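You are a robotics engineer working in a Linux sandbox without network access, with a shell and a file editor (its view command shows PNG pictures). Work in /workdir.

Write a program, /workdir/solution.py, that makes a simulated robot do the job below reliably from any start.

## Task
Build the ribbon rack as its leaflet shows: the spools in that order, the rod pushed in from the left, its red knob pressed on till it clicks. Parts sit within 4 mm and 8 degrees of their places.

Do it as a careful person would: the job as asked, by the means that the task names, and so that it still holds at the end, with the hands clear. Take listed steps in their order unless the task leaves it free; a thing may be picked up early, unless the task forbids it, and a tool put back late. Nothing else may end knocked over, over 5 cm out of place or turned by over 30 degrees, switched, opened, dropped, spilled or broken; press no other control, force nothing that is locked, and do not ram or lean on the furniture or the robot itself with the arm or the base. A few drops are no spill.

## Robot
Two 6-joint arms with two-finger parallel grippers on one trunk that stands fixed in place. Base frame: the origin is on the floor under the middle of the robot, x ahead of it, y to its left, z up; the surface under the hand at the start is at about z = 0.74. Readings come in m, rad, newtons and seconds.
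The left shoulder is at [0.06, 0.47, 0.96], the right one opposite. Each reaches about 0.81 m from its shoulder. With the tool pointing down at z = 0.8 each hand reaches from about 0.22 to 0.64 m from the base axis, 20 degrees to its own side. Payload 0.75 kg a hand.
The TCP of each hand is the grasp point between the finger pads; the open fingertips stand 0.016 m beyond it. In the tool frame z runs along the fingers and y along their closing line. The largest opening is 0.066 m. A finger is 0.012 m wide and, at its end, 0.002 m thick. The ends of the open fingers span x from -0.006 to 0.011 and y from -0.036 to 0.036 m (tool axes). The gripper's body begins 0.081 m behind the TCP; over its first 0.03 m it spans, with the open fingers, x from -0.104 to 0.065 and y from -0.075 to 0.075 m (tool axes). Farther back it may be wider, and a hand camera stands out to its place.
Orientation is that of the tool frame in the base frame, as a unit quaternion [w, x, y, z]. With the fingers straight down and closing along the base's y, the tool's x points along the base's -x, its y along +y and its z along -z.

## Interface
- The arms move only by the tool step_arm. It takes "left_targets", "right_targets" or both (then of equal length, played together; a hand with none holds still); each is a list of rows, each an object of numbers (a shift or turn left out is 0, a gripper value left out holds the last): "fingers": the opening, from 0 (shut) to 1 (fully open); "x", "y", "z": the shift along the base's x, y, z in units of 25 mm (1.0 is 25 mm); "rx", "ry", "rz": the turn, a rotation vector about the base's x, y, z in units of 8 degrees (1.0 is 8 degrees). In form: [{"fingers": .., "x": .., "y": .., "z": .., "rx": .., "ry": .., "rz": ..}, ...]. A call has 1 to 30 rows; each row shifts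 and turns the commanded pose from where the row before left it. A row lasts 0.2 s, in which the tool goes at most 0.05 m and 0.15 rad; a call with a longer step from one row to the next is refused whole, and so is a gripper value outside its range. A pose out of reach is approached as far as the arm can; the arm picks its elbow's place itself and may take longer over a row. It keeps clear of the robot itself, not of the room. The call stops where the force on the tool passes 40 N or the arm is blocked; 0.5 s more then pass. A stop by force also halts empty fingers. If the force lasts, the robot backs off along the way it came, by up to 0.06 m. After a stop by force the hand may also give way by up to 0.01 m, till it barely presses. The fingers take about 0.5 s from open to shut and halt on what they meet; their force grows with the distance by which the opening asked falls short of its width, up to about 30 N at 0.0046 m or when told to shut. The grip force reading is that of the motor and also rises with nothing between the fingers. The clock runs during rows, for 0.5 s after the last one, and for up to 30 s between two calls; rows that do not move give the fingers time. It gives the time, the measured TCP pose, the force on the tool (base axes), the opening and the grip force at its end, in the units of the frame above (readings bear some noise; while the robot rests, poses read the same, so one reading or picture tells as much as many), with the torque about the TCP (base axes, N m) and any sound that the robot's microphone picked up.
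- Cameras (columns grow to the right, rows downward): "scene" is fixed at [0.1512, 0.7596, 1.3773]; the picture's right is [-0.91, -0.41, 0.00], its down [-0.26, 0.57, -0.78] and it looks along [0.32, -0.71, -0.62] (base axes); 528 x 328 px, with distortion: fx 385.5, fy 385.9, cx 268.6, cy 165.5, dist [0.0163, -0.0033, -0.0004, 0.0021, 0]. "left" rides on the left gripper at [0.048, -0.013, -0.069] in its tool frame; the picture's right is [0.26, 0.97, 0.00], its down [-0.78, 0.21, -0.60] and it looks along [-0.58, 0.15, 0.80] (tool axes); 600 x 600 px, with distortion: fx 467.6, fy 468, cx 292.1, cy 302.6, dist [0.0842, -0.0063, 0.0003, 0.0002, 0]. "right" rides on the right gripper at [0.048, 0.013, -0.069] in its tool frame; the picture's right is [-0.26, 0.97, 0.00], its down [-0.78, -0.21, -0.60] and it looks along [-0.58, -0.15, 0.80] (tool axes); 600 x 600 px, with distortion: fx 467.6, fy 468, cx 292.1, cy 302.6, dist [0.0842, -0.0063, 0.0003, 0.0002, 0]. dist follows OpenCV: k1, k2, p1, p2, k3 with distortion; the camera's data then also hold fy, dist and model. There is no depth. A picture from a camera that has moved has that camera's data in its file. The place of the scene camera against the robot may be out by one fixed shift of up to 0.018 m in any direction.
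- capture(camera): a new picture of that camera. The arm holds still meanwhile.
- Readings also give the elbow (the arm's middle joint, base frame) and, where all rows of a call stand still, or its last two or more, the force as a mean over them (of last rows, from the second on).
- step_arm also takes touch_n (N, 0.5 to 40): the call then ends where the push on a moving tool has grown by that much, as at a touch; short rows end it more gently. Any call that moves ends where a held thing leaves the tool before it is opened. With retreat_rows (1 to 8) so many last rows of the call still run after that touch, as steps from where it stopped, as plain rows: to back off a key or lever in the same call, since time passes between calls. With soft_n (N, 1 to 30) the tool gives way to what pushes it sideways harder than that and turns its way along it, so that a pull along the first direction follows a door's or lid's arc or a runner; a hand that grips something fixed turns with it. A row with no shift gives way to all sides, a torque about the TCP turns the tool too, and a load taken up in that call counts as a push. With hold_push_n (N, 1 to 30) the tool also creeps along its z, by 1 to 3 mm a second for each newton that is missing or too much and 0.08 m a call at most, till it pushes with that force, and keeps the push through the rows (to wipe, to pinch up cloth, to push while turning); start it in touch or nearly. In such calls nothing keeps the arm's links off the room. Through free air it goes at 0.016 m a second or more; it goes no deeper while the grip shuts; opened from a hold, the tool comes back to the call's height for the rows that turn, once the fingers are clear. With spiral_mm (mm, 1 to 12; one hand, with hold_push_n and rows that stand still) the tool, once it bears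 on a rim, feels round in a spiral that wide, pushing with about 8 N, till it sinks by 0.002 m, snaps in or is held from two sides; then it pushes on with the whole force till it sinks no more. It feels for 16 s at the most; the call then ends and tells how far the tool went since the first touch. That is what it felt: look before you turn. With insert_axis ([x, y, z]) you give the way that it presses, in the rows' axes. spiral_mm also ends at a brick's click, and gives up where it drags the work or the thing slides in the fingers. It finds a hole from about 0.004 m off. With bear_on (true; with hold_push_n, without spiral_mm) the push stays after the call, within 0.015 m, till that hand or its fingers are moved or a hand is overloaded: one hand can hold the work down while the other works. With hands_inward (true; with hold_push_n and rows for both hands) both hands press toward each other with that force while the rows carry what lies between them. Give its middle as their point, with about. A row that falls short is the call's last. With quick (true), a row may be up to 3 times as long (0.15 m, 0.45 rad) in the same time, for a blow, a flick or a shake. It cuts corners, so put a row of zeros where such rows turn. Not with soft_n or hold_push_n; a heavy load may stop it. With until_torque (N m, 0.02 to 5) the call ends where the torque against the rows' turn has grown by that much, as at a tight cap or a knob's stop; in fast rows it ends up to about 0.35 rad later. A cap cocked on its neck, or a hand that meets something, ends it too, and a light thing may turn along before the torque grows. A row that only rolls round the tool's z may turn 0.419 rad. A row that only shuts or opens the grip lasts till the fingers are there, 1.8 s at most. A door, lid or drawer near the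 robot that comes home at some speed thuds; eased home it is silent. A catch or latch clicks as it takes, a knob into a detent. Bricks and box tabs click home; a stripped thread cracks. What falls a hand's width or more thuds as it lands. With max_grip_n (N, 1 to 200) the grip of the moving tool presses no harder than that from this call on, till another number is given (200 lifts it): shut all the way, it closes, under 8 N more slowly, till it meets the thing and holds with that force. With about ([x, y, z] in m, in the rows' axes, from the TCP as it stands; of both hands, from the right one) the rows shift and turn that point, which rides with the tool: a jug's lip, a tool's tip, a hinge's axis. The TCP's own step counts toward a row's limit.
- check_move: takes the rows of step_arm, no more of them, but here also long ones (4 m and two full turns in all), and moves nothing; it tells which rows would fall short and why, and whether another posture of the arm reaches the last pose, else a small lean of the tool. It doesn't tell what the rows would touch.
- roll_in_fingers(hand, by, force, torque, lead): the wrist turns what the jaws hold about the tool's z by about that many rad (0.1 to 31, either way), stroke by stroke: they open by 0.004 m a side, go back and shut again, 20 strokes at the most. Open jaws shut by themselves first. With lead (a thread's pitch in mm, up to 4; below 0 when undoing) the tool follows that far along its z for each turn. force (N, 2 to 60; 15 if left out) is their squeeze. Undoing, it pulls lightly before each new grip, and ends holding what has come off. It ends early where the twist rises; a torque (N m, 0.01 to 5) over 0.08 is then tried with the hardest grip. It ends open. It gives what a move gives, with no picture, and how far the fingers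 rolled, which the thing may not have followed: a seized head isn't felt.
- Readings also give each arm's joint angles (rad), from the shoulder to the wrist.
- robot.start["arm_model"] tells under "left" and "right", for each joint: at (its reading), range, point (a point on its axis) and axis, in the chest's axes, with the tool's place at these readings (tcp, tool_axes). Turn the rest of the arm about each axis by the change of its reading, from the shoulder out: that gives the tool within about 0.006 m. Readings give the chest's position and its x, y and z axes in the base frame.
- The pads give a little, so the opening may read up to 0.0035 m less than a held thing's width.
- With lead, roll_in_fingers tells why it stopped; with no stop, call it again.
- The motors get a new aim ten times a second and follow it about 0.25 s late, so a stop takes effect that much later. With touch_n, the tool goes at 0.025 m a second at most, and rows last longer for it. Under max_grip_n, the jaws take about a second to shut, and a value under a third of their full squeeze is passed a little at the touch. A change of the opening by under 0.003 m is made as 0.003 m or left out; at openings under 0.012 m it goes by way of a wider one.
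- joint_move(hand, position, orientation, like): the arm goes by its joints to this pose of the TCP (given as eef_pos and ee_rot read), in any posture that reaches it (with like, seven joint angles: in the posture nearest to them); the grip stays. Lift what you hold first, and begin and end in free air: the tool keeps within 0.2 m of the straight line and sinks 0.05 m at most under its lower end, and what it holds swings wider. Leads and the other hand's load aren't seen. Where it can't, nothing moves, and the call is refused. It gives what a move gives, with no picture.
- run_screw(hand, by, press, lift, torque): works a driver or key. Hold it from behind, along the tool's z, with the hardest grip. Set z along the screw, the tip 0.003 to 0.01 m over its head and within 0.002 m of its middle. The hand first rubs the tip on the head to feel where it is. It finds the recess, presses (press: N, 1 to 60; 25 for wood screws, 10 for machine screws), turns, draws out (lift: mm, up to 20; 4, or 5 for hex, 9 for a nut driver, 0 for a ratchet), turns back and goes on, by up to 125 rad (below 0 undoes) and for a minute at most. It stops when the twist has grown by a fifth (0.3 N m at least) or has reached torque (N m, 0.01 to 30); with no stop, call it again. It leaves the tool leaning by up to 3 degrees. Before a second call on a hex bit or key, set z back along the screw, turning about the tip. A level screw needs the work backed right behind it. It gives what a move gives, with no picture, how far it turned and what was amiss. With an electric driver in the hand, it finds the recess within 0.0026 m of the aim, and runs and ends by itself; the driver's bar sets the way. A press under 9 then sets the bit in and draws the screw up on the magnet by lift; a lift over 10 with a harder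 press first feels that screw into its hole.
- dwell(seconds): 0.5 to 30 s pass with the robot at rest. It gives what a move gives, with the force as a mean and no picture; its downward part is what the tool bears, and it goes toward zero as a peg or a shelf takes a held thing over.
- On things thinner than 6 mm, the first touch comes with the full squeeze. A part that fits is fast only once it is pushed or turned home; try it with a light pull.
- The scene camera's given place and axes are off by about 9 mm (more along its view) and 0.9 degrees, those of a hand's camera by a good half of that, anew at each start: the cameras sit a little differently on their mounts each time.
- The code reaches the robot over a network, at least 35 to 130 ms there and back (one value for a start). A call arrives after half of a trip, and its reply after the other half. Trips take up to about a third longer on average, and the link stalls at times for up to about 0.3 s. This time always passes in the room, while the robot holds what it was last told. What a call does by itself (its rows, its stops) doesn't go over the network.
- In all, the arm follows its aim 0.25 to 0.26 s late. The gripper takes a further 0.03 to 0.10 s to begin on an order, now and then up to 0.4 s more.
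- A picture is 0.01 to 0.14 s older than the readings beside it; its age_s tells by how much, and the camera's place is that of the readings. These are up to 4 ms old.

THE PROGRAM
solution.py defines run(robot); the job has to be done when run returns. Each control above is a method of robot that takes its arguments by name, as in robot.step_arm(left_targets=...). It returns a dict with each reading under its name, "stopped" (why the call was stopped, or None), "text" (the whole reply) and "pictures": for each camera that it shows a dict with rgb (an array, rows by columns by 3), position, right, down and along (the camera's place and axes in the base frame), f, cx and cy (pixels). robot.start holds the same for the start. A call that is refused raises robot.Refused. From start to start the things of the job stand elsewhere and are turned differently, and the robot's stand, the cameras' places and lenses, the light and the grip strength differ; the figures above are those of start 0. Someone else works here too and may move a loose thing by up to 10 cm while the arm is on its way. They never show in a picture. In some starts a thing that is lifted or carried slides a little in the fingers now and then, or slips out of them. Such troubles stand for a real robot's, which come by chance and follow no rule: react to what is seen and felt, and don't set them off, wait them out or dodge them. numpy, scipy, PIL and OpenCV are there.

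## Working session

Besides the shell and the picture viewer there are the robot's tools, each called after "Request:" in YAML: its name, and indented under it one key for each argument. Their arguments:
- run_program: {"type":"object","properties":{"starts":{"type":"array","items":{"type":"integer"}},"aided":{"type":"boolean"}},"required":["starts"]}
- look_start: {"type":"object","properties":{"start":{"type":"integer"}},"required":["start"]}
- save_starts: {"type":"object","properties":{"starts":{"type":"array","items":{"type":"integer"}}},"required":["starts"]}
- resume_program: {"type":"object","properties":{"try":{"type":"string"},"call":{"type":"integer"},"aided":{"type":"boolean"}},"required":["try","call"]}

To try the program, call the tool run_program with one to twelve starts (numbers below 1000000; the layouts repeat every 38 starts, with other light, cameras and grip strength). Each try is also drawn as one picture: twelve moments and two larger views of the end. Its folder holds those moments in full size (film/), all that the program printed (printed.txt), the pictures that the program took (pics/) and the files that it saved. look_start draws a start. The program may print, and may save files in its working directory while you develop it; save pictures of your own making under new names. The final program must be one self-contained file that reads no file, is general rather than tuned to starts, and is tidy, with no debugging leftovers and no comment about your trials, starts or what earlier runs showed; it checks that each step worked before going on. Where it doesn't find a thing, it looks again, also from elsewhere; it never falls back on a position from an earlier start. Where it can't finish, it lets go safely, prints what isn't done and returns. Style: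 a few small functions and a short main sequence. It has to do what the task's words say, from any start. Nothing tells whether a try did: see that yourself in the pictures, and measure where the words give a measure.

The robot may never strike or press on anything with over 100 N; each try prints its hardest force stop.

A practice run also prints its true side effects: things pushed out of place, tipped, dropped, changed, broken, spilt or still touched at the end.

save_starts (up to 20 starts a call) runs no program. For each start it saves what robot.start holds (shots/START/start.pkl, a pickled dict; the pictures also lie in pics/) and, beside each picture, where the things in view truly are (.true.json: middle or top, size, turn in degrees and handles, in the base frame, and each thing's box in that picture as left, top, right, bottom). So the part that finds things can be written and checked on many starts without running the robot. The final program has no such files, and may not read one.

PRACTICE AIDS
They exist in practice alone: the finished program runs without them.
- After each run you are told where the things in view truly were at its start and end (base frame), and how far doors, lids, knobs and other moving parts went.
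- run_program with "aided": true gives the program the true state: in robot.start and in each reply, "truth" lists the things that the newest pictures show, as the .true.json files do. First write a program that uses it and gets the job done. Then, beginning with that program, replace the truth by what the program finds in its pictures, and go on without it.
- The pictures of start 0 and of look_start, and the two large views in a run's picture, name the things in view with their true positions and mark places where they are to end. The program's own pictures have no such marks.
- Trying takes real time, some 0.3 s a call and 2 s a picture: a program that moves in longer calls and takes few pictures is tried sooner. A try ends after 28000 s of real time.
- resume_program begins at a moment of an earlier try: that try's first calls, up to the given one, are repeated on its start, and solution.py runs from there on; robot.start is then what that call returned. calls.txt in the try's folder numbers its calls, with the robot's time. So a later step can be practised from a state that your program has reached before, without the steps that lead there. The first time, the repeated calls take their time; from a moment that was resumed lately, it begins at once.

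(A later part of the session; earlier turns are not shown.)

Request:
run_program:
  starts: [3070,3071,3072,3073,3074,3075,3076,3077,3078,3079,3080,3081]

```text
start 3070: the program ran to its end; ended at 1033 s after 700 calls; force stops 0; side effects: none; picture: runs/041_start3070/film.png
truly, at the start (base frame, m): end plate middle [0.342, -0.188, 0.779], turned -73.0 degrees; end plate middle [0.356, -0.234, 0.779], turned -73.0 degrees; measuring bar middle [0.315, -0.005, 0.749], turned 79.0 degrees; ribbon spool middle [0.488, -0.192, 0.771], turned 156.0 degrees; ribbon spool middle [0.517, -0.126, 0.771], turned 156.0 degrees; ribbon spool middle [0.473, -0.225, 0.771], turned 156.0 degrees; ribbon spool middle [0.502, -0.159, 0.771], turned 156.0 degrees; ribbon rod middle [0.279, 0.252, 0.748], turned 112.0 degrees; rod knob middle [0.242, 0.089, 0.751], turned 149.0 degrees; slotted holder middle [0.367, -0.206, 0.75], turned -73.0 degrees; card reel holder middle [0.495, -0.176, 0.751], turned -114.0 degrees; ribbon rack base middle [0.443, 0.045, 0.762], turned -90.0 degrees
truly, at the end (base frame, m): end plate middle [0.437, -0.04, 0.779], turned -90.0 degrees; end plate middle [0.436, 0.13, 0.779], turned -90.0 degrees; measuring bar middle [0.403, 0.044, 0.776], turned 90.0 degrees; ribbon spool middle [0.455, 0.098, 0.791], turned -180.0 degrees; ribbon spool middle [0.455, 0.062, 0.791], turned -180.0 degrees; ribbon spool middle [0.455, 0.027, 0.791], turned 0.0 degrees; ribbon spool middle [0.455, -0.009, 0.791], turned -1.0 degrees; ribbon rod middle [0.455, 0.048, 0.791], turned -180.0 degrees; slotted holder middle [0.367, -0.209, 0.75], turned -74.0 degrees; card reel holder middle [0.492, -0.182, 0.751], turned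 -114.0 degrees; spool pin middle [0.335, 0.44, 0.781], turned 0.0 degrees; ribbon rack base middle [0.443, 0.045, 0.762], turned -90.0 degrees; cone holder middle [0.445, 0.435, 0.76], turned 0.0 degrees; pin holder middle [0.335, 0.48, 0.751], turned -90.0 degrees; cone holder middle [0.44, 0.515, 0.76], turned 0.0 degrees; cone holder middle [0.52, 0.485, 0.76], turned 0.0 degrees
!! 685 step_arm None ['heard: snap']
The rack is built.
calls 701 clock 1033.4 real 2096 cpu 207

start 3071: the program ran to its end; ended at 1075 s after 711 calls; force stops 0; side effects: none; picture: runs/041_start3071/film.png
truly, at the start (base frame, m): end plate middle [0.391, -0.161, 0.779], turned -93.0 degrees; end plate middle [0.388, -0.209, 0.779], turned -93.0 degrees; measuring bar middle [0.366, 0.01, 0.749], turned 99.0 degrees; ribbon spool middle [0.55, -0.215, 0.771], turned -148.0 degrees; ribbon spool middle [0.512, -0.154, 0.771], turned -148.0 degrees; ribbon spool middle [0.569, -0.246, 0.771], turned -148.0 degrees; ribbon spool middle [0.531, -0.185, 0.771], turned -148.0 degrees; ribbon rod middle [0.371, 0.251, 0.748], turned 103.0 degrees; rod knob middle [0.449, 0.227, 0.751], turned -175.0 degrees; slotted holder middle [0.408, -0.186, 0.75], turned -93.0 degrees; ribbon rack base middle [0.543, 0.045, 0.762], turned -90.0 degrees; card reel holder middle [0.54, -0.2, 0.751], turned -58.0 degrees; spool pin middle [0.435, 0.44, 0.781], turned 0.0 degrees; spool pin middle [0.435, 0.48, 0.781], turned 0.0 degrees; cone holder middle [0.545, 0.435, 0.76], turned 0.0 degrees; pin holder middle [0.435, 0.48, 0.751], turned -90.0 degrees
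truly, at the end (base frame, m): end plate middle [0.537, -0.041, 0.779], turned -91.0 degrees; end plate middle [0.538, 0.129, 0.779], turned -90.0 degrees; measuring bar middle [0.504, 0.044, 0.776], turned 90.0 degrees; ribbon spool middle [0.557, 0.097, 0.791], turned -1.0 degrees; ribbon spool middle [0.556, 0.061, 0.791], turned -1.0 degrees; ribbon spool middle [0.556, 0.025, 0.791], turned -1.0 degrees; ribbon spool middle [0.556, -0.01, 0.791], turned -1.0 degrees; ribbon rod middle [0.556, 0.047, 0.791], turned 180.0 degrees; rod knob middle [0.555, -0.058, 0.791], turned 180.0 degrees; slotted holder middle [0.407, -0.189, 0.75], turned -93.0 degrees; card reel holder middle [0.538, -0.201, 0.751], turned -58.0 degrees; spool pin middle [0.435, 0.44, 0.781], turned 0.0 degrees; spool pin middle [0.435, 0.48, 0.781], turned 0.0 degrees; ribbon rack base middle [0.544, 0.044, 0.762], turned -91.0 degrees; pin holder middle [0.435, 0.48, 0.751], turned -90.0 degrees; spool pin middle [0.435, 0.52, 0.781], turned 0.0 degrees
on rim right end plate [ 0.4  1.3 12.5]
!! 696 step_arm None ['heard: snap']
The rack is built.
calls 712 clock 1075.2 real 2252 cpu 239

start 3072: the program ran to its end; ended at 1017 s after 665 calls; force stops 0; side effects: none; picture: runs/041_start3072/film.png
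truly, at the start (base frame, m): end plate middle [0.339, -0.113, 0.779], turned -116.0 degrees; end plate middle [0.319, -0.156, 0.779], turned -116.0 degrees; measuring bar middle [0.239, 0.027, 0.749], turned -99.0 degrees; ribbon spool middle [0.479, -0.209, 0.771], turned 178.0 degrees; ribbon spool middle [0.481, -0.137, 0.771], turned 178.0 degrees; ribbon spool middle [0.477, -0.245, 0.771], turned 178.0 degrees; ribbon spool middle [0.48, -0.173, 0.771], turned 178.0 degrees; ribbon rod middle [0.265, 0.262, 0.748], turned 91.0 degrees; rod knob middle [0.424, 0.223, 0.751], turned 138.0 degrees; ribbon rack base middle [0.393, 0.045, 0.762], turned -90.0 degrees; slotted holder middle [0.346, -0.143, 0.75], turned -116.0 degrees; card reel holder middle [0.479, -0.191, 0.751], turned -92.0 degrees; ribbon rack leaflet middle [0.654, -0.046, 0.873], turned -84.0 degrees; pin holder middle [0.285, 0.48, 0.751], turned -90.0 degrees; spool pin middle [0.285, 0.52, 0.781], turned 0.0 degrees
truly, at the end (base frame, m): end plate middle [0.388, 0.131, 0.779], turned -90.0 degrees; end plate middle [0.387, -0.039, 0.779], turned -90.0 degrees; measuring bar middle [0.354, 0.045, 0.776], turned -90.0 degrees; ribbon spool middle [0.406, 0.099, 0.791], turned 0.0 degrees; ribbon spool middle [0.406, 0.064, 0.791], turned 0.0 degrees; ribbon spool middle [0.406, 0.028, 0.791], turned 0.0 degrees; ribbon spool middle [0.406, -0.008, 0.791], turned 0.0 degrees; ribbon rod middle [0.406, 0.049, 0.791], turned 180.0 degrees; rod knob middle [0.405, -0.056, 0.791], turned 180.0 degrees; slotted holder middle [0.344, -0.145, 0.75], turned -115.0 degrees; card reel holder middle [0.475, -0.198, 0.751], turned -92.0 degrees; ribbon rack base middle [0.394, 0.046, 0.762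], turned -90.0 degrees; pin holder middle [0.285, 0.48, 0.751], turned -90.0 degrees; spool pin middle [0.285, 0.52, 0.781], turned 0.0 degrees; ribbon rack leaflet middle [0.654, -0.046, 0.873], turned -84.0 degrees
!! 650 step_arm None ['heard: snap']
The rack is built.
calls 666 clock 1016.8 real 2168 cpu 230

start 3073: the program ran to its end; ended at 1087 s after 679 calls; force stops 0; side effects: none; picture: runs/041_start3073/film.png
truly, at the start (base frame, m): end plate middle [0.267, -0.172, 0.779], turned -97.0 degrees; end plate middle [0.26, -0.22, 0.779], turned -97.0 degrees; measuring bar middle [0.258, 0.019, 0.749], turned 84.0 degrees; ribbon spool middle [0.42, -0.193, 0.771], turned 167.0 degrees; ribbon spool middle [0.437, -0.123, 0.771], turned 167.0 degrees; ribbon spool middle [0.412, -0.228, 0.771], turned 167.0 degrees; ribbon spool middle [0.429, -0.158, 0.771], turned 167.0 degrees; ribbon rod middle [0.25, 0.284, 0.748], turned 81.0 degrees; rod knob middle [0.439, 0.213, 0.751], turned 118.0 degrees; card reel holder middle [0.424, -0.176, 0.751], turned -103.0 degrees; slotted holder middle [0.282, -0.198, 0.75], turned -97.0 degrees; ribbon rack base middle [0.393, 0.045, 0.762], turned -90.0 degrees; ribbon rack leaflet middle [0.64, 0.071, 0.873], turned -77.0 degrees; cone holder middle [0.395, 0.435, 0.76], turned 0.0 degrees
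truly, at the end (base frame, m): end plate middle [0.387, -0.039, 0.779], turned -90.0 degrees; end plate middle [0.387, 0.13, 0.779], turned -90.0 degrees; measuring bar middle [0.354, 0.045, 0.776], turned 90.0 degrees; ribbon spool middle [0.406, 0.099, 0.791], turned 180.0 degrees; ribbon spool middle [0.406, 0.063, 0.791], turned 0.0 degrees; ribbon spool middle [0.405, 0.028, 0.791], turned 0.0 degrees; ribbon spool middle [0.405, -0.009, 0.791], turned 1.0 degrees; ribbon rod middle [0.406, 0.048, 0.791], turned 0.0 degrees; rod knob middle [0.405, -0.057, 0.791], turned 180.0 degrees; slotted holder middle [0.28, -0.2, 0.75], turned -97.0 degrees; card reel holder middle [0.424, -0.178, 0.751], turned -103.0 degrees; ribbon rack base middle [0.394, 0.046, 0.762], turned -90.0 degrees; spool pin middle [0.285, 0.44, 0.781], turned 0.0 degrees; cone holder middle [0.395, 0.435, 0.76], turned 0.0 degrees; pin holder middle [0.285, 0.48, 0.751], turned -90.0 degrees; ribbon rack leaflet middle [0.64, 0.071, 0.873], turned -77.0 degrees
!! 664 step_arm None ['heard: snap']
The rack is built.
calls 680 clock 1087.3 real 2194 cpu 234

start 3074: the program ran to its end; ended at 1119 s after 711 calls; force stops 0; side effects: none; picture: runs/041_start3074/film.png
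truly, at the start (base frame, m): end plate middle [0.26, -0.044, 0.779], turned -83.0 degrees; end plate middle [0.266, -0.092, 0.779], turned -83.0 degrees; measuring bar middle [0.299, 0.09, 0.749], turned 59.0 degrees; ribbon spool middle [0.58, -0.026, 0.771], turned -176.0 degrees; ribbon spool middle [0.575, 0.046, 0.771], turned -176.0 degrees; ribbon spool middle [0.583, -0.062, 0.771], turned -176.0 degrees; ribbon spool middle [0.577, 0.01, 0.771], turned -176.0 degrees; ribbon rod middle [0.27, 0.304, 0.748], turned 88.0 degrees; rod knob middle [0.447, 0.244, 0.751], turned 160.0 degrees; slotted holder middle [0.282, -0.066, 0.75], turned -83.0 degrees; ribbon rack base middle [0.443, 0.095, 0.762], turned -90.0 degrees; cone holder middle [0.445, 0.485, 0.76], turned 0.0 degrees; card reel holder middle [0.579, -0.008, 0.751], turned -86.0 degrees; pin holder middle [0.335, 0.53, 0.751], turned -90.0 degrees; cone holder middle [0.52, 0.535, 0.76], turned 0.0 degrees; cone holder middle [0.44, 0.565, 0.76], turned 0.0 degrees
truly, at the end (base frame, m): end plate middle [0.437, 0.009, 0.779], turned -90.0 degrees; end plate middle [0.438, 0.179, 0.779], turned -90.0 degrees; measuring bar middle [0.404, 0.094, 0.776], turned 90.0 degrees; ribbon spool middle [0.457, 0.148, 0.791], turned 180.0 degrees; ribbon spool middle [0.456, 0.111, 0.791], turned 0.0 degrees; ribbon spool middle [0.456, 0.075, 0.791], turned 0.0 degrees; ribbon spool middle [0.456, 0.039, 0.791], turned 0.0 degrees; ribbon rod middle [0.456, 0.097, 0.791], turned 180.0 degrees; rod knob middle [0.456, -0.008, 0.791], turned 0.0 degrees; slotted holder middle [0.281, -0.064, 0.75], turned -82.0 degrees; ribbon rack base middle [0.444, 0.094, 0.762], turned -90.0 degrees; spool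 pin middle [0.335, 0.49, 0.781], turned 0.0 degrees; spool pin middle [0.335, 0.53, 0.781], turned 0.0 degrees; cone holder middle [0.445, 0.485, 0.76], turned 0.0 degrees; pin holder middle [0.335, 0.53, 0.751], turned -90.0 degrees; card reel holder middle [0.578, -0.005, 0.751], turned -86.0 degrees
!! 696 step_arm None ['heard: snap']
The rack is built.
calls 712 clock 1118.8 real 2264 cpu 238

start 3075: the program ran to its end; ended at 1064 s after 680 calls; force stops 0; side effects: none; picture: runs/041_start3075/film.png
truly, at the start (base frame, m): end plate middle [0.275, -0.194, 0.779], turned -89.0 degrees; end plate middle [0.276, -0.242, 0.779], turned -89.0 degrees; measuring bar middle [0.34, 0.056, 0.749], turned -89.0 degrees; ribbon spool middle [0.418, -0.186, 0.771], turned -175.0 degrees; ribbon spool middle [0.412, -0.114, 0.771], turned -175.0 degrees; ribbon spool middle [0.421, -0.222, 0.771], turned -175.0 degrees; ribbon spool middle [0.415, -0.15, 0.771], turned -175.0 degrees; ribbon rod middle [0.281, 0.239, 0.748], turned 86.0 degrees; rod knob middle [0.378, 0.237, 0.751], turned 164.0 degrees; ribbon rack base middle [0.443, 0.045, 0.762], turned -90.0 degrees; slotted holder middle [0.294, -0.218, 0.75], turned -89.0 degrees; card reel holder middle [0.417, -0.168, 0.751], turned -85.0 degrees; spool pin middle [0.335, 0.44, 0.781], turned 0.0 degrees; cone holder middle [0.445, 0.435, 0.76], turned 0.0 degrees; ribbon rack leaflet middle [0.756, 0.088, 0.873], turned -96.0 degrees; cone holder middle [0.52, 0.485, 0.76], turned 0.0 degrees
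truly, at the end (base frame, m): end plate middle [0.437, -0.04, 0.779], turned -91.0 degrees; end plate middle [0.439, 0.13, 0.779], turned -91.0 degrees; measuring bar middle [0.405, 0.045, 0.776], turned -90.0 degrees; ribbon spool middle [0.457, 0.098, 0.791], turned -1.0 degrees; ribbon spool middle [0.457, 0.062, 0.791], turned 179.0 degrees; ribbon spool middle [0.456, 0.026, 0.791], turned -1.0 degrees; ribbon spool middle [0.456, -0.009, 0.791], turned -1.0 degrees; ribbon rod middle [0.457, 0.048, 0.791], turned -1.0 degrees; slotted holder middle [0.293, -0.222, 0.75], turned -90.0 degrees; card reel holder middle [0.416, -0.174, 0.751], turned -85.0 degrees; ribbon rack base middle [0.445, 0.045, 0.762], turned -91.0 degrees; spool pin middle [0.335, 0.44, 0.781], turned 0.0 degrees; cone holder middle [0.445, 0.435, 0.76], turned 0.0 degrees
!! 665 step_arm None ['heard: snap']
The rack is built.
calls 681 clock 1064.1 real 2227 cpu 250

start 3076: the program ran to its end; ended at 1124 s after 680 calls; force stops 0; side effects: none; picture: runs/041_start3076/film.png
truly, at the start (base frame, m): end plate middle [0.32, -0.173, 0.779], turned -92.0 degrees; end plate middle [0.319, -0.221, 0.779], turned -92.0 degrees; measuring bar middle [0.301, -0.021, 0.749], turned 127.0 degrees; ribbon spool middle [0.433, -0.179, 0.771], turned 175.0 degrees; ribbon spool middle [0.439, -0.107, 0.771], turned 175.0 degrees; ribbon spool middle [0.43, -0.215, 0.771], turned 175.0 degrees; ribbon spool middle [0.436, -0.143, 0.771], turned 175.0 degrees; ribbon rod middle [0.259, 0.253, 0.748], turned 93.0 degrees; rod knob middle [0.332, 0.153, 0.751], turned 123.0 degrees; slotted holder middle [0.338, -0.198, 0.75], turned -92.0 degrees; ribbon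 rack base middle [0.443, 0.045, 0.762], turned -90.0 degrees; card reel holder middle [0.435, -0.161, 0.751], turned -95.0 degrees; spool pin middle [0.335, 0.44, 0.781], turned 0.0 degrees; cone holder middle [0.445, 0.435, 0.76], turned 0.0 degrees; spool pin middle [0.335, 0.48, 0.781], turned 0.0 degrees; pin holder middle [0.335, 0.48, 0.751], turned -90.0 degrees
truly, at the end (base frame, m): end plate middle [0.437, 0.129, 0.779], turned -89.0 degrees; end plate middle [0.439, -0.04, 0.779], turned -89.0 degrees; measuring bar middle [0.404, 0.044, 0.776], turned 91.0 degrees; ribbon spool middle [0.456, 0.098, 0.791], turned 1.0 degrees; ribbon spool middle [0.456, 0.062, 0.791], turned 1.0 degrees; ribbon spool middle [0.457, 0.027, 0.791], turned 1.0 degrees; ribbon spool middle [0.457, -0.009, 0.791], turned 1.0 degrees; ribbon rod middle [0.456, 0.048, 0.791], turned -179.0 degrees; slotted holder middle [0.336, -0.202, 0.75], turned -90.0 degrees; card reel holder middle [0.432, -0.168, 0.751], turned -94.0 degrees; ribbon rack base middle [0.444, 0.045, 0.762], turned -89.0 degrees; spool pin middle [0.335, 0.44, 0.781], turned 0.0 degrees; spool pin middle [0.335, 0.48, 0.781], turned 0.0 degrees; cone holder middle [0.445, 0.435, 0.76], turned 0.0 degrees; pin holder middle [0.335, 0.48, 0.751], turned -90.0 degrees; spool pin middle [0.335, 0.52, 0.781], turned 0.0 degrees
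!! 665 step_arm None ['heard: snap']
The rack is built.
calls 681 clock 1124.4 real 2303 cpu 248

start 3077: the program ran to its end; ended at 1042 s after 695 calls; force stops 0; side effects: none; picture: runs/041_start3077/film.png
truly, at the start (base frame, m): end plate middle [0.387, -0.129, 0.779], turned -101.0 degrees; end plate middle [0.378, -0.176, 0.779], turned -101.0 degrees; measuring bar middle [0.351, 0.19, 0.749], turned 96.0 degrees; ribbon spool middle [0.566, -0.218, 0.771], turned 162.0 degrees; ribbon spool middle [0.588, -0.15, 0.771], turned 162.0 degrees; ribbon spool middle [0.554, -0.252, 0.771], turned 162.0 degrees; ribbon spool middle [0.577, -0.184, 0.771], turned 162.0 degrees; ribbon rod middle [0.398, 0.248, 0.748], turned 93.0 degrees; rod knob middle [0.418, 0.094, 0.751], turned 158.0 degrees; slotted holder middle [0.4, -0.156, 0.75], turned -101.0 degrees; card reel holder middle [0.571, -0.201, 0.751], turned -108.0 degrees; ribbon rack base middle [0.543, 0.045, 0.762], turned -90.0 degrees
truly, at the end (base frame, m): end plate middle [0.54, 0.128, 0.779], turned -91.0 degrees; end plate middle [0.538, -0.041, 0.779], turned -91.0 degrees; measuring bar middle [0.505, 0.044, 0.776], turned -91.0 degrees; ribbon spool middle [0.558, 0.097, 0.791], turned -1.0 degrees; ribbon spool middle [0.557, 0.061, 0.791], turned -1.0 degrees; ribbon spool middle [0.557, 0.024, 0.791], turned -1.0 degrees; ribbon spool middle [0.556, -0.011, 0.791], turned -1.0 degrees; ribbon rod middle [0.557, 0.046, 0.791], turned -1.0 degrees; rod knob middle [0.556, -0.059, 0.791], turned 0.0 degrees; slotted holder middle [0.399, -0.158, 0.75], turned -101.0 degrees; card reel holder middle [0.57, -0.202, 0.751], turned -109.0 degrees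; ribbon rack base middle [0.545, 0.043, 0.762], turned -91.0 degrees; pin holder middle [0.435, 0.48, 0.751], turned -90.0 degrees
!! 680 step_arm None ['heard: snap']
The rack is built.
calls 696 clock 1041.9 real 2076 cpu 204

start 3078: the program ran to its end; ended at 1163 s after 774 calls; force stops 0; side effects: none; picture: runs/041_start3078/film.png
truly, at the start (base frame, m): end plate middle [0.315, -0.157, 0.779], turned -60.0 degrees; end plate middle [0.339, -0.198, 0.779], turned -60.0 degrees; measuring bar middle [0.37, 0.05, 0.749], turned 111.0 degrees; ribbon spool middle [0.448, -0.168, 0.771], turned 177.0 degrees; ribbon spool middle [0.452, -0.096, 0.771], turned 177.0 degrees; ribbon spool middle [0.446, -0.204, 0.771], turned 177.0 degrees; ribbon spool middle [0.45, -0.132, 0.771], turned 177.0 degrees; ribbon rod middle [0.302, 0.311, 0.748], turned 82.0 degrees; rod knob middle [0.452, 0.24, 0.751], turned 175.0 degrees; slotted holder middle [0.343, -0.168, 0.75], turned -60.0 degrees; card reel holder middle [0.449, -0.15, 0.751], turned -93.0 degrees; ribbon rack base middle [0.493, 0.095, 0.762], turned -90.0 degrees
truly, at the end (base frame, m): end plate middle [0.488, 0.009, 0.779], turned -90.0 degrees; end plate middle [0.487, 0.178, 0.779], turned -90.0 degrees; measuring bar middle [0.454, 0.093, 0.776], turned 90.0 degrees; ribbon spool middle [0.505, 0.147, 0.791], turned 0.0 degrees; ribbon spool middle [0.506, 0.111, 0.791], turned 0.0 degrees; ribbon spool middle [0.506, 0.075, 0.791], turned 0.0 degrees; ribbon spool middle [0.506, 0.039, 0.791], turned 0.0 degrees; ribbon rod middle [0.506, 0.097, 0.791], turned 0.0 degrees; rod knob middle [0.507, -0.008, 0.791], turned 1.0 degrees; slotted holder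 middle [0.34, -0.17, 0.75], turned -60.0 degrees; card reel holder middle [0.448, -0.158, 0.751], turned -93.0 degrees; ribbon rack base middle [0.494, 0.094, 0.762], turned -90.0 degrees; spool pin middle [0.385, 0.49, 0.781], turned 0.0 degrees; spool pin middle [0.385, 0.53, 0.781], turned 0.0 degrees; cone holder middle [0.495, 0.485, 0.76], turned 0.0 degrees; pin holder middle [0.385, 0.53, 0.751], turned -90.0 degrees
rod caught 180 [  0.6 186.8  -1.1]
!! 759 step_arm None ['heard: snap']
The rack is built.
calls 775 clock 1162.5 real 2265 cpu 220

start 3079: the program ran to its end; ended at 954 s after 605 calls; force stops 0; side effects: none; picture: runs/041_start3079/film.png
truly, at the start (base frame, m): end plate middle [0.345, -0.294, 0.779], turned -78.0 degrees; end plate middle [0.355, -0.341, 0.779], turned -78.0 degrees; measuring bar middle [0.341, -0.069, 0.749], turned 61.0 degrees; ribbon spool middle [0.485, -0.316, 0.771], turned -180.0 degrees; ribbon spool middle [0.485, -0.244, 0.771], turned -180.0 degrees; ribbon spool middle [0.486, -0.352, 0.771], turned -180.0 degrees; ribbon spool middle [0.485, -0.28, 0.771], turned -180.0 degrees; ribbon rod middle [0.303, 0.163, 0.748], turned 103.0 degrees; rod knob middle [0.496, 0.127, 0.751], turned 135.0 degrees; slotted holder middle [0.368, -0.314, 0.75], turned -78.0 degrees; card reel holder middle [0.485, -0.298, 0.751], turned -90.0 degrees; ribbon rack base middle [0.493, -0.055, 0.762], turned -90.0 degrees; ribbon rack leaflet middle [0.695, -0.159, 0.873], turned -91.0 degrees; spool pin middle [0.385, 0.34, 0.781], turned 0.0 degrees; spool pin middle [0.385, 0.38, 0.781], turned 0.0 degrees
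truly, at the end (base frame, m): end plate middle [0.487, -0.14, 0.779], turned -90.0 degrees; end plate middle [0.487, 0.03, 0.779], turned -90.0 degrees; measuring bar middle [0.454, -0.055, 0.776], turned 90.0 degrees; ribbon spool middle [0.506, -0.001, 0.791], turned 0.0 degrees; ribbon spool middle [0.506, -0.037, 0.791], turned 0.0 degrees; ribbon spool middle [0.506, -0.072, 0.791], turned 0.0 degrees; ribbon spool middle [0.506, -0.108, 0.791], turned 0.0 degrees; ribbon rod middle [0.506, -0.052, 0.791], turned 180.0 degrees; rod knob middle [0.506, -0.157, 0.791], turned 179.0 degrees; spool pin middle [0.385, 0.34, 0.781], turned 0.0 degrees; slotted holder middle [0.366, -0.316, 0.75], turned -78.0 degrees; spool pin middle [0.385, 0.38, 0.781], turned 0.0 degrees; pin holder middle [0.385, 0.38, 0.751], turned -90.0 degrees; card reel holder middle [0.485, -0.301, 0.751], turned -89.0 degrees; cone holder middle [0.495, 0.335, 0.76], turned 0.0 degrees; ribbon rack base middle [0.494, -0.055, 0.762], turned -90.0 degrees
!! 590 step_arm None ['heard: snap']
The rack is built.
calls 606 clock 953.8 real 2113 cpu 213

start 3080: the program ran to its end; ended at 1062 s after 706 calls; force stops 0; side effects: none; picture: runs/041_start3080/film.png
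truly, at the start (base frame, m): end plate middle [0.289, -0.129, 0.779], turned -77.0 degrees; end plate middle [0.299, -0.175, 0.779], turned -77.0 degrees; measuring bar middle [0.285, 0.011, 0.749], turned 122.0 degrees; ribbon spool middle [0.488, -0.135, 0.771], turned 179.0 degrees; ribbon spool middle [0.488, -0.063, 0.771], turned 179.0 degrees; ribbon spool middle [0.487, -0.171, 0.771], turned 179.0 degrees; ribbon spool middle [0.488, -0.099, 0.771], turned 179.0 degrees; ribbon rod middle [0.285, 0.347, 0.748], turned 96.0 degrees; rod knob middle [0.3, 0.196, 0.751], turned -169.0 degrees; slotted holder middle [0.312, -0.148, 0.75], turned -77.0 degrees; card reel holder middle [0.488, -0.117, 0.751], turned -91.0 degrees; ribbon rack base middle [0.443, 0.095, 0.762], turned -90.0 degrees; ribbon rack leaflet middle [0.671, 0.235, 0.873], turned -104.0 degrees; spool pin middle [0.335, 0.49, 0.781], turned 0.0 degrees
truly, at the end (base frame, m): end plate middle [0.437, 0.01, 0.779], turned -90.0 degrees; end plate middle [0.437, 0.179, 0.779], turned -90.0 degrees; measuring bar middle [0.404, 0.094, 0.776], turned 90.0 degrees; ribbon spool middle [0.456, 0.148, 0.791], turned 180.0 degrees; ribbon spool middle [0.456, 0.113, 0.791], turned 180.0 degrees; ribbon spool middle [0.456, 0.077, 0.791], turned 180.0 degrees; ribbon spool middle [0.456, 0.041, 0.791], turned 0.0 degrees; ribbon rod middle [0.456, 0.098, 0.791], turned -180.0 degrees; slotted holder middle [0.312, -0.149, 0.75], turned -78.0 degrees; ribbon rack base middle [0.444, 0.095, 0.762], turned -90.0 degrees; card reel holder middle [0.487, -0.12, 0.751], turned -91.0 degrees; spool pin middle [0.335, 0.49, 0.781], turned 0.0 degrees; cone holder middle [0.445, 0.485, 0.76],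 turned 0.0 degrees; ribbon rack leaflet middle [0.671, 0.235, 0.873], turned -104.0 degrees; spool pin middle [0.335, 0.53, 0.781], turned 0.0 degrees; pin holder middle [0.335, 0.53, 0.751], turned -90.0 degrees
!! 691 step_arm None ['heard: snap']
The rack is built.
calls 707 clock 1062.2 real 2266 cpu 244

start 3081: the program ran to its end; ended at 1038 s after 670 calls; force stops 0; side effects: none; picture: runs/041_start3081/film.png
truly, at the start (base frame, m): end plate middle [0.421, -0.157, 0.779], turned -118.0 degrees; end plate middle [0.398, -0.2, 0.779], turned -118.0 degrees; measuring bar middle [0.289, -0.074, 0.749], turned -91.0 degrees; ribbon spool middle [0.547, -0.248, 0.771], turned 178.0 degrees; ribbon spool middle [0.55, -0.176, 0.771], turned 178.0 degrees; ribbon spool middle [0.546, -0.284, 0.771], turned 178.0 degrees; ribbon spool middle [0.549, -0.212, 0.771], turned 178.0 degrees; ribbon rod middle [0.333, 0.172, 0.748], turned 86.0 degrees; rod knob middle [0.397, 0.179, 0.751], turned -178.0 degrees; slotted holder middle [0.426, -0.187, 0.75], turned -118.0 degrees; card reel holder middle [0.548, -0.23, 0.751], turned -92.0 degrees; ribbon rack base middle [0.493, -0.005, 0.762], turned -90.0 degrees
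truly, at the end (base frame, m): end plate middle [0.489, -0.091, 0.779], turned -90.0 degrees; end plate middle [0.488, 0.079, 0.779], turned -90.0 degrees; measuring bar middle [0.455, -0.006, 0.776], turned -90.0 degrees; ribbon spool middle [0.507, 0.048, 0.791], turned 0.0 degrees; ribbon spool middle [0.507, 0.013, 0.791], turned 0.0 degrees; ribbon spool middle [0.507, -0.023, 0.791], turned 0.0 degrees; ribbon spool middle [0.507, -0.059, 0.791], turned 0.0 degrees; ribbon rod middle [0.507, -0.002, 0.791], turned -180.0 degrees; rod knob middle [0.508, -0.107, 0.791], turned -180.0 degrees; slotted holder middle [0.424, -0.191, 0.75], turned -119.0 degrees; spool pin middle [0.385, 0.39, 0.781], turned 0.0 degrees; spool pin middle [0.385, 0.43, 0.781], turned 0.0 degrees; pin holder middle [0.385, 0.43, 0.751], turned -90.0 degrees; card reel holder middle [0.548, -0.231, 0.751], turned -93.0 degrees; spool pin middle [0.385, 0.47, 0.781], turned 0.0 degrees; cone holder middle [0.495, 0.385, 0.76], turned 0.0 degrees
!! 655 step_arm None ['heard: snap']
The rack is built.
calls 671 clock 1037.8 real 2185 cpu 243
```

```bash
cd /workdir && cat fin.sh && ./fin.sh && wc -l solution.py && cmp solution.py tmp/final_v3.py && echo same; ls runs | tail -20
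```

```text
#!/bin/bash
# tidy build, without the debug prints
cd /workdir; cat src/*.py | grep -v -E "^\s*print\('(   |on rim|rod caught|no click)" > solution.py; python3 -m py_compile solution.py && wc -l solution.py
1728 solution.py
1728 solution.py
same
039_start2081
039_start3066
040_start2054
040_start2060
040_start2062
040_start2069
040_start2081
040_start3066
041_start3070
041_start3071
041_start3072
041_start3073
041_start3074
041_start3075
041_start3076
041_start3077
041_start3078
041_start3079
041_start3080
041_start3081
```

```bash
cd /workdir && sed -n 1,420p solution.py
```

```text
"""Builds the ribbon rack: end plates, measuring bar, spools, rod and knob.

The hand cameras find each part by its colour and outline. One Kalman filter holds the parts' poses
together with the errors of the arms' joints and camera mounts, so every picture also calibrates the
arm that took it. A part that no single hand can both fetch and fit is set down between the arms and
taken again. Lengths are in metres, but shapes and shifts are written in millimetres.
"""
from contextlib import suppress
from itertools import product

import cv2
import numpy as np
from numpy.linalg import inv, norm
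from scipy.linalg import block_diag
from scipy.spatial import ConvexHull
from scipy.spatial.transform import Rotation

MM = 0.001
DEG = np.pi / 180
TABLE = 0.74
SIDES = ('left', 'right')


class Trouble(Exception):
    """A step did not work out."""


# ---------------------------------------------------------------- poses

def pose(position, rotation=np.eye(3)):
    T = np.zeros(np.broadcast_shapes(np.shape(position)[:-1], np.shape(rotation)[:-2]) + (4, 4))
    T[..., :3, :3], T[..., :3, 3], T[..., 3, 3] = rotation, position, 1
    return T


def shift(x=0, y=0, z=0):
    return pose(np.array([x, y, z]) * MM)


def spin(axis, angle):
    i = 'xyz'.index(axis)
    j, k = (i + 1) % 3, (i + 2) % 3
    R = np.zeros(np.shape(angle) + (3, 3))
    R[..., i, i] = 1
    R[..., j, j] = R[..., k, k] = np.cos(angle)
    R[..., k, j], R[..., j, k] = np.sin(angle), -np.sin(angle)
    return R


def turn(axis, degrees):
    return pose(np.zeros(3), spin(axis, np.asarray(degrees) * DEG))


def twist(step):
    return pose(step[..., :3], Rotation.from_rotvec(step[..., 3:]).as_matrix())


def between(A, B):
    """The shift and rotation vector that lead from A to B, in A's axes."""
    T = inv(A) @ B
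    return np.r_[T[:3, 3], Rotation.from_matrix(T[:3, :3]).as_rotvec()]


def adjoint(T):
    R = T[:3, :3]
    return np.block([[R, np.cross(T[:3, 3], R.T).T], [np.zeros((3, 3)), R]])


def carry(T, points):
    return points @ np.swapaxes(T[..., :3, :3], -1, -2) + T[..., None, :3, 3]


def unit(v):
    return v / (norm(v, axis=-1, keepdims=True) + 1e-12)


def dot(a, b):
    return np.sum(a * b, -1)


def doubt(T, frame, mm, degrees):
    """Covariance of pose T, from standard deviations along and about the axes of a frame."""
    A = adjoint(inv(T) @ frame) * np.r_[np.multiply(mm, [MM] * 3), np.multiply(degrees, [DEG] * 3)]
    return A @ A.T


# ---------------------------------------------------------------- shapes

class Shape:
    """Convex solids and printed loops, with sample points along their edges, but none below z = cut."""

    def __init__(self, solids, loops=(), gap=2.0, cut=-np.inf):
        self.solids = [np.array(corners, float) * MM for corners in solids]
        self.corners = np.concatenate(self.solids)
        self.planes, edges = [], []
        for corners in self.solids:
            hull = ConvexHull(corners)
            normals = hull.equations[:, :3]
            self.planes.append(np.unique(hull.equations.round(6), axis=0))
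            edges += [(*corners[np.delete(hull.simplices[face], k)], normals[face], normals[other])
                      for (face, k), other in np.ndenumerate(hull.neighbors)
                      if other > face and normals[face] @ normals[other] < 0.9999]
        for loop, normal in loops:
            loop = np.array(loop, float) * MM
            edges += [(a, b, normal, normal) for a, b in zip(loop, np.roll(loop, 1, 0))]
        samples = []
        for a, b, one, two in edges:
            count = max(1, round(norm(b - a) / (gap * MM)))
            samples += [(a + (b - a) * (i + 0.5) / count, unit(b - a), one, two) for i in range(count)]
        points, along, one, two = np.swapaxes(samples, 0, 1)
        bend = dot(one, two)[:, None]
        printed = bend[:, 0] > 0.99999
        seam = (self.holds(points + 2e-4 * (one - unit(two - bend * one)))
                | self.holds(points + 2e-4 * (two - unit(one - bend * two))))
        keep = (printed | ~seam) & (points[:, 2] > cut * MM)
        self.points, self.along, self.one, self.two, self.sharp = (
            x[keep] for x in (points, along, one, two, printed | (bend[:, 0] < 0.8)))

    def holds(self, points, grow=0):
        return np.any([(points @ p[:, :3].T + p[:, 3]).max(1) < grow for p in self.planes], 0)

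    def hides(self, eye, points, grow=-1e-4):
        hidden = np.zeros(len(points), bool)
        for planes in self.planes:
            a, b = (x @ planes[:, :3].T + planes[:, 3] - grow for x in (eye, points))
            cut = a / np.where(a == b, 1e-12, a - b)
            hidden |= np.where(b < a, cut, 0).max(1, initial=0) < np.where(b >= a, cut, 1).min(1, initial=1)
        return hidden

    def seen_from(self, eye):
        """Indices of the samples on visible edges, and which of them lie on an outline."""
        ray = unit(eye - self.points)
        a, b = dot(ray, self.one), dot(ray, self.two)
        index = np.flatnonzero((a * b < 0) | (self.sharp & (a > 0.05) & (b > 0.05)))
        index = index[~self.hides(eye, self.points[index])]
        return index, (a * b < 0)[index]


def prism(profile, axis, low, high):
    return [np.insert(np.array(p, float), 'xyz'.index(axis), h) for h in (low, high) for p in profile]


def box(xs, ys, zs):
    return [(x, y, z) for x in xs for y in ys for z in zs]


def arc(centre, radius, first, last, count):
    angles = np.linspace(first, last, count) * DEG
    return list(np.c_[np.cos(angles), np.sin(angles)] * radius + centre)


def lathe(profile, sides, centre=(0, 0)):
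    """A solid about the y axis, from (y, radius) pairs; it has a flat at the bottom."""
    half = 180 / sides
    return [(x, y, z) for y, radius in profile
            for x, z in arc(centre, radius / np.cos(half * DEG), half - 90, 270 - half, sides)]


def circle(y, radius):
    return lathe([(y, radius)], 20), (0, np.sign(y), 0)


def base_shape():
    rim = [p for k, corner in enumerate([(50, 100), (-50, 100), (-50, -100), (50, -100)])
           for p in arc(corner, 8, 90 * k, 90 * k + 90, 5)]
    solids = [prism(rim, 'z', 2, 20)] + [lathe([(-72, 4), (72, 4)], 16, (x, 25)) for x in (-4, 28)]
    for y in range(-72, 73, 36):
        a, b = max(y - 7.4, -77), min(y + 7.4, 77)
        solids.append(box((-11, 35), (a, b), (20, 39)) + box((-9, 33), (a + 3, b - 3), [44]))
    slots = [([(x, side * y, 20) for x, y in [(-10.6, 78.5), (33.4, 78.5), (33.4, 91.2), (-10.6, 91.2)]], (0, 0, 1))
             for side in (-1, 1)]
    return Shape(solids, slots, gap=3)


def plate_shape():
    body = [(28, -31), (-28, -31)] + arc((16.5, 11.4), 11.5, 0, 90, 6) + arc((-16.5, 11.4), 11.5, 90, 180, 6)
    tab = [(-21, -31), (21, -31), (21, -45), (19, -47), (-19, -47), (-21, -45)]
    arm = [box((a, b), (-5, 5), (-31, top)) for a, b, top in [(-46.7, -28, -9.5), (-58.3, -46.7, -19.3),
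                                                              (-65, -58.3, -9.5)]]
    return Shape([prism(p, 'y', -5, 5) for p in (body, tab)] + arm, [circle(y, 6.5) for y in (-5, 5)])


def bar_shape():
    feet = [box((-5, 5), ys, (-9, -5)) for ys in [(-100, -91), (-79, 79), (91, 100)]]
    return Shape([box((-5, 5), (-100, 100), (-5, 9))] + feet)


def spool_shape():
    flanges = [lathe([(s * 10, 26.5), (s * 9, 26.5)], 48) for s in (-1, 1)]
    return Shape(flanges + [lathe([(-9, 25.5), (9, 25.5)], 48)], [circle(y, 13) for y in (-10, 10)], gap=3)


def octagon(half):
    return lathe([(-half, 9.6), (2 - half, 11), (half - 2, 11), (half, 9.6)], 8)


def finger_shape(opening, top=-70):
    """The two tapered fingers in the tool's frame, from their tips back to z = top."""
    k = (16 - top) / 50
    finger = np.array(box((-0.5, 9.8), (0, 1.3), [16])
                      + box((-0.5 - 17 * k, 9.8 + 10 * k), (4.7 * k, 1.3 + 21.9 * k), [top]))
    return Shape([(finger + (0, opening / MM / 2 + 0.1, 0)) * (1, side, 1) for side in (-1, 1)], cut=top + 1)


def hand_shape():
    """What stands behind the fingers: their rail, the two camera mounts and the wrist."""
    return Shape([box((-35, 35), (-75, 75), (-65, -111)), box((-104, 0), (-25, 25), (-85, -111)),
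                  box((0, 70), (-32, 32), (-55, -111)), box((-35, 35), (-35, 35), (-111, -230))], gap=20)


# ---------------------------------------------------------------- the kit

PAD = shift(4.6, 0, 12)    # where the fingers bear on a part, in the tool's frame


def grips(closing, width, centre=(0, 0, 0), back=0, angles=range(0, 360, 5), lean=0, sides=(0, 180), final=True):
    """Tool poses in a part's frame that close along one of its axes.

    Angle 0 comes from above. Only a final grip may be used to fit the part into the rack.
    """
    frame = shift(*centre) @ turn('y', lean) @ {'x': turn('z', -90), 'y': np.eye(4), 'z': turn('x', 90)}[closing]
    return [(frame @ turn('z', side) @ turn('y', 180 - angle) @ shift(z=-back) @ inv(PAD), width * MM, final)
            for side in sides for angle in angles]


def leaning_grips(width, centres, roll=0):
    """For long parts that lie so near the robot that an upright hand would not fit, rolled by so many degrees."""
    return [(turn('y', roll) @ grip, *more) for centre in centres for lean in (-24, -12, 0, 12, 24)
            for grip, *more in grips('x', width, centre, angles=(0, 10), lean=lean, final=False)]


class Kind:
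    """What is known of a sort of part. Its axes are those of the rack: x ahead, y left, z up.

    rests: how it can lie on the table, the upright way first
    keeps: for each axis, whether it must point as in the rack (1), may be reversed (2) or is free (0)
    entry: how far it is from its place when it first meets the rack, in mm
    slack: how high it may seem to stand when it is seated, in mm
    tilt: the tool's best tilt for it, in degrees
    nest: the holder in which it stands at first
    fitters: the hands that may fit it
    clarity: how well a picture must bear it out for it to count as found; more where other things have its colour
    """

    def __init__(self, shape, rests, keeps=(1, 1, 1), holds=(), entry=(0, 0, 0), slack=3.2, tilt=0, nest=None,
                 fitters=SIDES, clarity=0.3):
        self.shape, self.rests, self.keeps, self.entry, self.slack = shape, rests, keeps, np.array(entry), slack
        self.tilt, self.nest, self.fitters, self.clarity = tilt, nest, fitters, clarity
        self.length = np.ptp(shape.corners, axis=0).max()
        if holds:
            self.grips, self.widths, self.final = map(np.array, zip(*holds))
            change = self.grips[None] @ inv(self.grips)[:, None]
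            alike = (self.misturn(change) < 0.01) & (norm(change[..., :3, 3], axis=-1) < 1e-4)
            self.unlike = np.where(alike, 0, np.inf)

    def misturn(self, T):
        """How far T turns the part, leaving out what its symmetry allows."""
        cosines = [(1 + 0 * T[..., i, i], T[..., i, i], abs(T[..., i, i]))[keep] for i, keep in enumerate(self.keeps)]
        return np.arccos(np.clip(np.min(cosines, 0), -1, 1))


def lying(height, axis='x', degrees=0):
    return shift(z=TABLE / MM + height) @ turn(axis, degrees)


TILTS = range(-25, 51, 5)
BASE = Kind(base_shape(), [lying(0)], clarity=0.55)
PLATE = Kind(plate_shape(), [lying(47), lying(5, 'x', 90), lying(5, 'x', -90)],
             holds=grips('y', 10, (-14, 0, 2)) + grips('x', 56, (0, 0, 4), back=4, final=False),
             entry=(0, 0, 16), tilt=10, nest=Shape([box((-40, 40), (-23, 23), (-51, -31))]), clarity=0.7)
BAR = Kind(bar_shape(), [lying(9), lying(5, 'y', 90), lying(9, 'y', 180)], (0, 2, 1),
           grips('x', 10, (0, 0, -1), angles=TILTS) + leaning_grips(10, [(0, y, 3) for y in (-55, 0, 55)])
           + [grip for roll, width, z in [(90, 18, 1), (180, 10, 3), (270, 18, 1)]
              for grip in leaning_grips(width, [(0, y, z) for y in (-55, 55)], roll)],
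           entry=(0, 0, 14.5), slack=2, tilt=15)
SPOOL = Kind(spool_shape(), [lying(26.5), lying(10, 'x', 90)], (0, 2, 0),
             grips('y', 20, back=14) + grips('x', 51, final=False),
             entry=(0, 0, 19.5), tilt=10, nest=Shape([box((-25, 25), (-19, 19), (-31, -9))]))
ROD = Kind(Shape([octagon(9), lathe([(-9, 3.6), (-198.5, 3.6), (-201, 1.8)], 12)]), [lying(11, 'x', 2)], (0, 1, 0),
           grips('x', 22, angles=range(15, 46, 5), sides=[0]) + leaning_grips(22, [(0, 0, 2)])
           + leaning_grips(7.2, [(0, y, 1.5) for y in (-60, -110)]),
           entry=(0, 192, 0), tilt=25, fitters=['left'])
KNOB = Kind(Shape([octagon(10)], gap=1), [lying(11), lying(10, 'x', 90), lying(10, 'x', -90)], (0, 1, 0),
            grips('x', 22, angles=range(15, 51, 5), sides=[180]) + leaning_grips(22, [(0, 0, 2)])
            + grips('x', 22, final=False),
            entry=(0, -10, 0), tilt=25, fitters=['right'])

# The leaflet's steps: name, kind, colour and place in the base's frame.
STEPS = [('left end plate', PLATE, 'white', shift(12, 85, 51)),
         ('right end plate', PLATE, 'white', shift(12, -85, 51)),
         ('measuring bar', BAR, 'brown', shift(-40, 0, 36.2)),
         ('pink spool', SPOOL, 'pink', shift(12, 54, 51)),
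         ('yellow spool', SPOOL, 'yellow', shift(12, 18, 51)),
         ('teal spool', SPOOL, 'teal', shift(12, -18, 51)),
         ('purple spool', SPOOL, 'purple', shift(12, -54, 51)),
         ('rod', ROD, 'brown', shift(12, 99, 51)),
         ('knob', KNOB, 'red', shift(12, -102, 51))]

# Mean and spread of log(red / green), log(green / blue) and log brightness, relative to the table top.
COLOURS = {'table': (0, 0, -0.1, 0.04, 0.05, 0.35), 'wood': (0.11, 0.11, -0.3, 0.04, 0.07, 0.3),
           'brown': (0.17, 0.02, -0.7, 0.07, 0.1, 0.25), 'white': (-0.09, -0.18, 0, 0.04, 0.06, 0.4),
           'black': (-0.08, -0.2, -1.1, 0.08, 0.08, 0.25), 'blue': (-0.28, -0.3, -0.15, 0.07, 0.07, 0.4),
           'teal': (-0.8, -0.23, -0.5, 0.2, 0.08, 0.4), 'purple': (0.2, -0.72, -0.5, 0.1, 0.16, 0.4),
           'pink': (0.34, -0.36, -0.15, 0.1, 0.09, 0.35), 'yellow': (0.07, 0.75, -0.3, 0.07, 0.25, 0.4),
           'red': (0.78, -0.17, -0.65, 0.18, 0.1, 0.35)}


# ---------------------------------------------------------------- pictures

CELL = 0.0025
GRID = np.dstack(np.meshgrid(np.arange(0.15, 0.72, CELL), np.arange(-0.55, 0.65, CELL), indexing='ij'))


def sample(image, pixels):
    values = cv2.remap(np.float32(image), np.float32(pixels).reshape(len(pixels), -1, 2), None, cv2.INTER_LINEAR)
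    return values.reshape(pixels.shape[:-1] + image.shape[2:])


def classify(rgb, log):
    """The index in COLOURS of each pixel; the table top serves as the reference for light and colour cast."""
    tint = np.dstack([log[..., 0] - log[..., 1], log[..., 1] - log[..., 2], log.mean(2)])
    usual = np.array([0.16, 0.33, 5.0])
    table = (abs(tint - usual) < (0.09, 0.11, 0.6)).all(2) & (rgb[..., 0] < 250)
    tint -= np.median(np.r_[tint[table], [usual] * 1000], 0)
    clipped = (rgb > 250) & (True, True, False)
    costs = []
    for colour in np.float32(list(COLOURS.values())):
        off = (tint - colour[:3]) / colour[3:]
        off[clipped & (off < 0)] = 0
        costs.append(np.einsum('ijk,ijk->ij', off, off) + 2 * np.log(colour[3:].prod()))
    return np.argmin(costs, 0)


class View:
    """A hand camera's picture, undistorted and with its pixels sorted by colour."""

    def __init__(self, picture):
        self.focus = np.array([picture['f'], picture.get('fy', picture['f'])])
        self.centre = np.array([picture['cx'], picture['cy']])
        lens = np.r_[np.c_[np.diag(self.focus), self.centre], [(0, 0, 1)]], np.array(picture.get('dist', [0.0] * 5))
        self.rgb = cv2.undistort(picture['rgb'], *lens)
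        filled = cv2.undistort(np.ones(self.rgb.shape[:2], np.float32), *lens)
        self.valid = cv2.erode(filled, np.ones((7, 7)), borderValue=0) > 0.99
        self.log = np.log(cv2.GaussianBlur(np.float32(self.rgb), (0, 0), 0.8) + 12)
        self.classes = classify(self.rgb, self.log)

    def pixels(self, points):
        return points[..., :2] / np.maximum(points[..., 2:], 1e-3) * self.focus + self.centre

    def rays(self, pixels):
        return np.c_[(pixels - self.centre) / self.focus, np.ones(len(pixels))]

    def shows(self, colour):
        return self.valid & (self.classes == list(COLOURS).index(colour))

    def mask(self, colour):
        """1 where the colour shows, -1 where another does, 0 on fingers, in deep shade, on gloss and outside."""
        unclear = ~self.valid | self.shows('black') | self.shows('white') & (colour == 'brown')
        return np.float32(np.where(self.shows(colour), 1, unclear - 1.0))

    def from_above(self, image, camera, z):
        """An image of this view, laid on the GRID at height z."""
        return sample(image, self.pixels(carry(inv(camera), np.insert(GRID, 2, z, 2))))

    def table_top(self, camera):
        """The cells of the GRID that lie within the table's edges, as far as this view shows them."""
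        bare = cv2.erode(self.from_above(self.shows('table'), camera, TABLE), np.ones((5, 5))) > 0.5
        return paint(np.zeros(bare.shape), [np.argwhere(bare)[:, ::-1]]) > 0 if bare.any() else bare


def paint(image, outlines, value=1):
    for points in outlines:
        cv2.fillConvexPoly(image, cv2.convexHull(np.int32(np.clip(points, -9000, 9000) * 16)), value, shift=4)
    return image


class Edges:
    """The visible edge samples of a shape whose pose in the camera's frame is T."""

    def __init__(self, view, shape, T, screens):
        eye = inv(T)[:3, 3]
        index, outline = shape.seen_from(eye)
        points = carry(T, shape.points[index])
        keep = (points[:, 2] > 0.02) & (sample(view.valid, view.pixels(points)) > 0.99)
        for screen, S in screens:
            keep[keep] = ~screen.hides(inv(S)[:3, 3], carry(inv(S), points[keep]), grow=1.2 * MM)
        self.view, self.share, self.count = view, keep.mean(), keep.sum()
        index, points, self.outline = index[keep], points[keep], outline[keep]
        self.pixels = view.pixels(points)
        self.along, outward = (view.pixels(points + 1e-4 * way[index] @ T[:3, :3].T) - self.pixels
                               for way in (shape.along, shape.one + shape.two))
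        self.along = unit(self.along)
        self.across = self.along[:, ::-1] * (1, -1)
        self.across[dot(self.across, outward) < 0] *= -1
        self.rim = self.outline & ~shape.hides(eye, carry(inv(T), view.rays(self.pixels + 3 * self.across)))
        self.zoom = np.maximum(1, 0.14 / points[:, 2])
        scaled = self.across * view.focus / points[:, 2:]
        pull = np.c_[scaled, -dot(scaled, points[:, :2]) / points[:, 2]] @ T[:3, :3]
        self.slopes = np.c_[pull, np.cross(shape.points[index], pull), self.outline]

    def profile(self, image, steps, aside=0):
        return sample(image, (self.pixels + aside * self.along)[:, None] + steps[..., None] * self.across[:, None])

    def by_colour(self, mask, reach):
        """Offsets in pixels to the nearest border of the mask, and their weights."""
        steps = np.linspace(-3, 3, 49)
        width = min(6, max(2, round(40 / reach)))
        sums = np.pad(self.profile(mask, steps * reach), [(0, 0), (width + 1, width)], 'edge').cumsum(1) / width
        inside = sums[:, width:-width - 1] - sums[:, :-2 * width - 1]
        outside = sums[:, 2 * width + 1:] - sums[:, width + 1:-width]
        border = np.minimum(inside, -outside)
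        best = ((border + 0.3 * (inside - outside)) * np.exp(-steps ** 2 / 8)).argmax(1)
        return steps[best] * reach, np.clip(border[np.arange(self.count), best] * 1.5 - 0.2, 0, 1) * self.rim

    def by_contrast(self, reach):
        """Offsets in pixels to the nearest clear step in brightness or hue, and their weights."""
        grid = np.linspace(-3, 3, 25)
        steps = grid * reach * self.zoom[:, None]
        step = sum(side * self.profile(self.view.log, steps + side, aside)
                   for side in (-1, 1) for aside in (-1.5, 0, 1.5)) / 3
```

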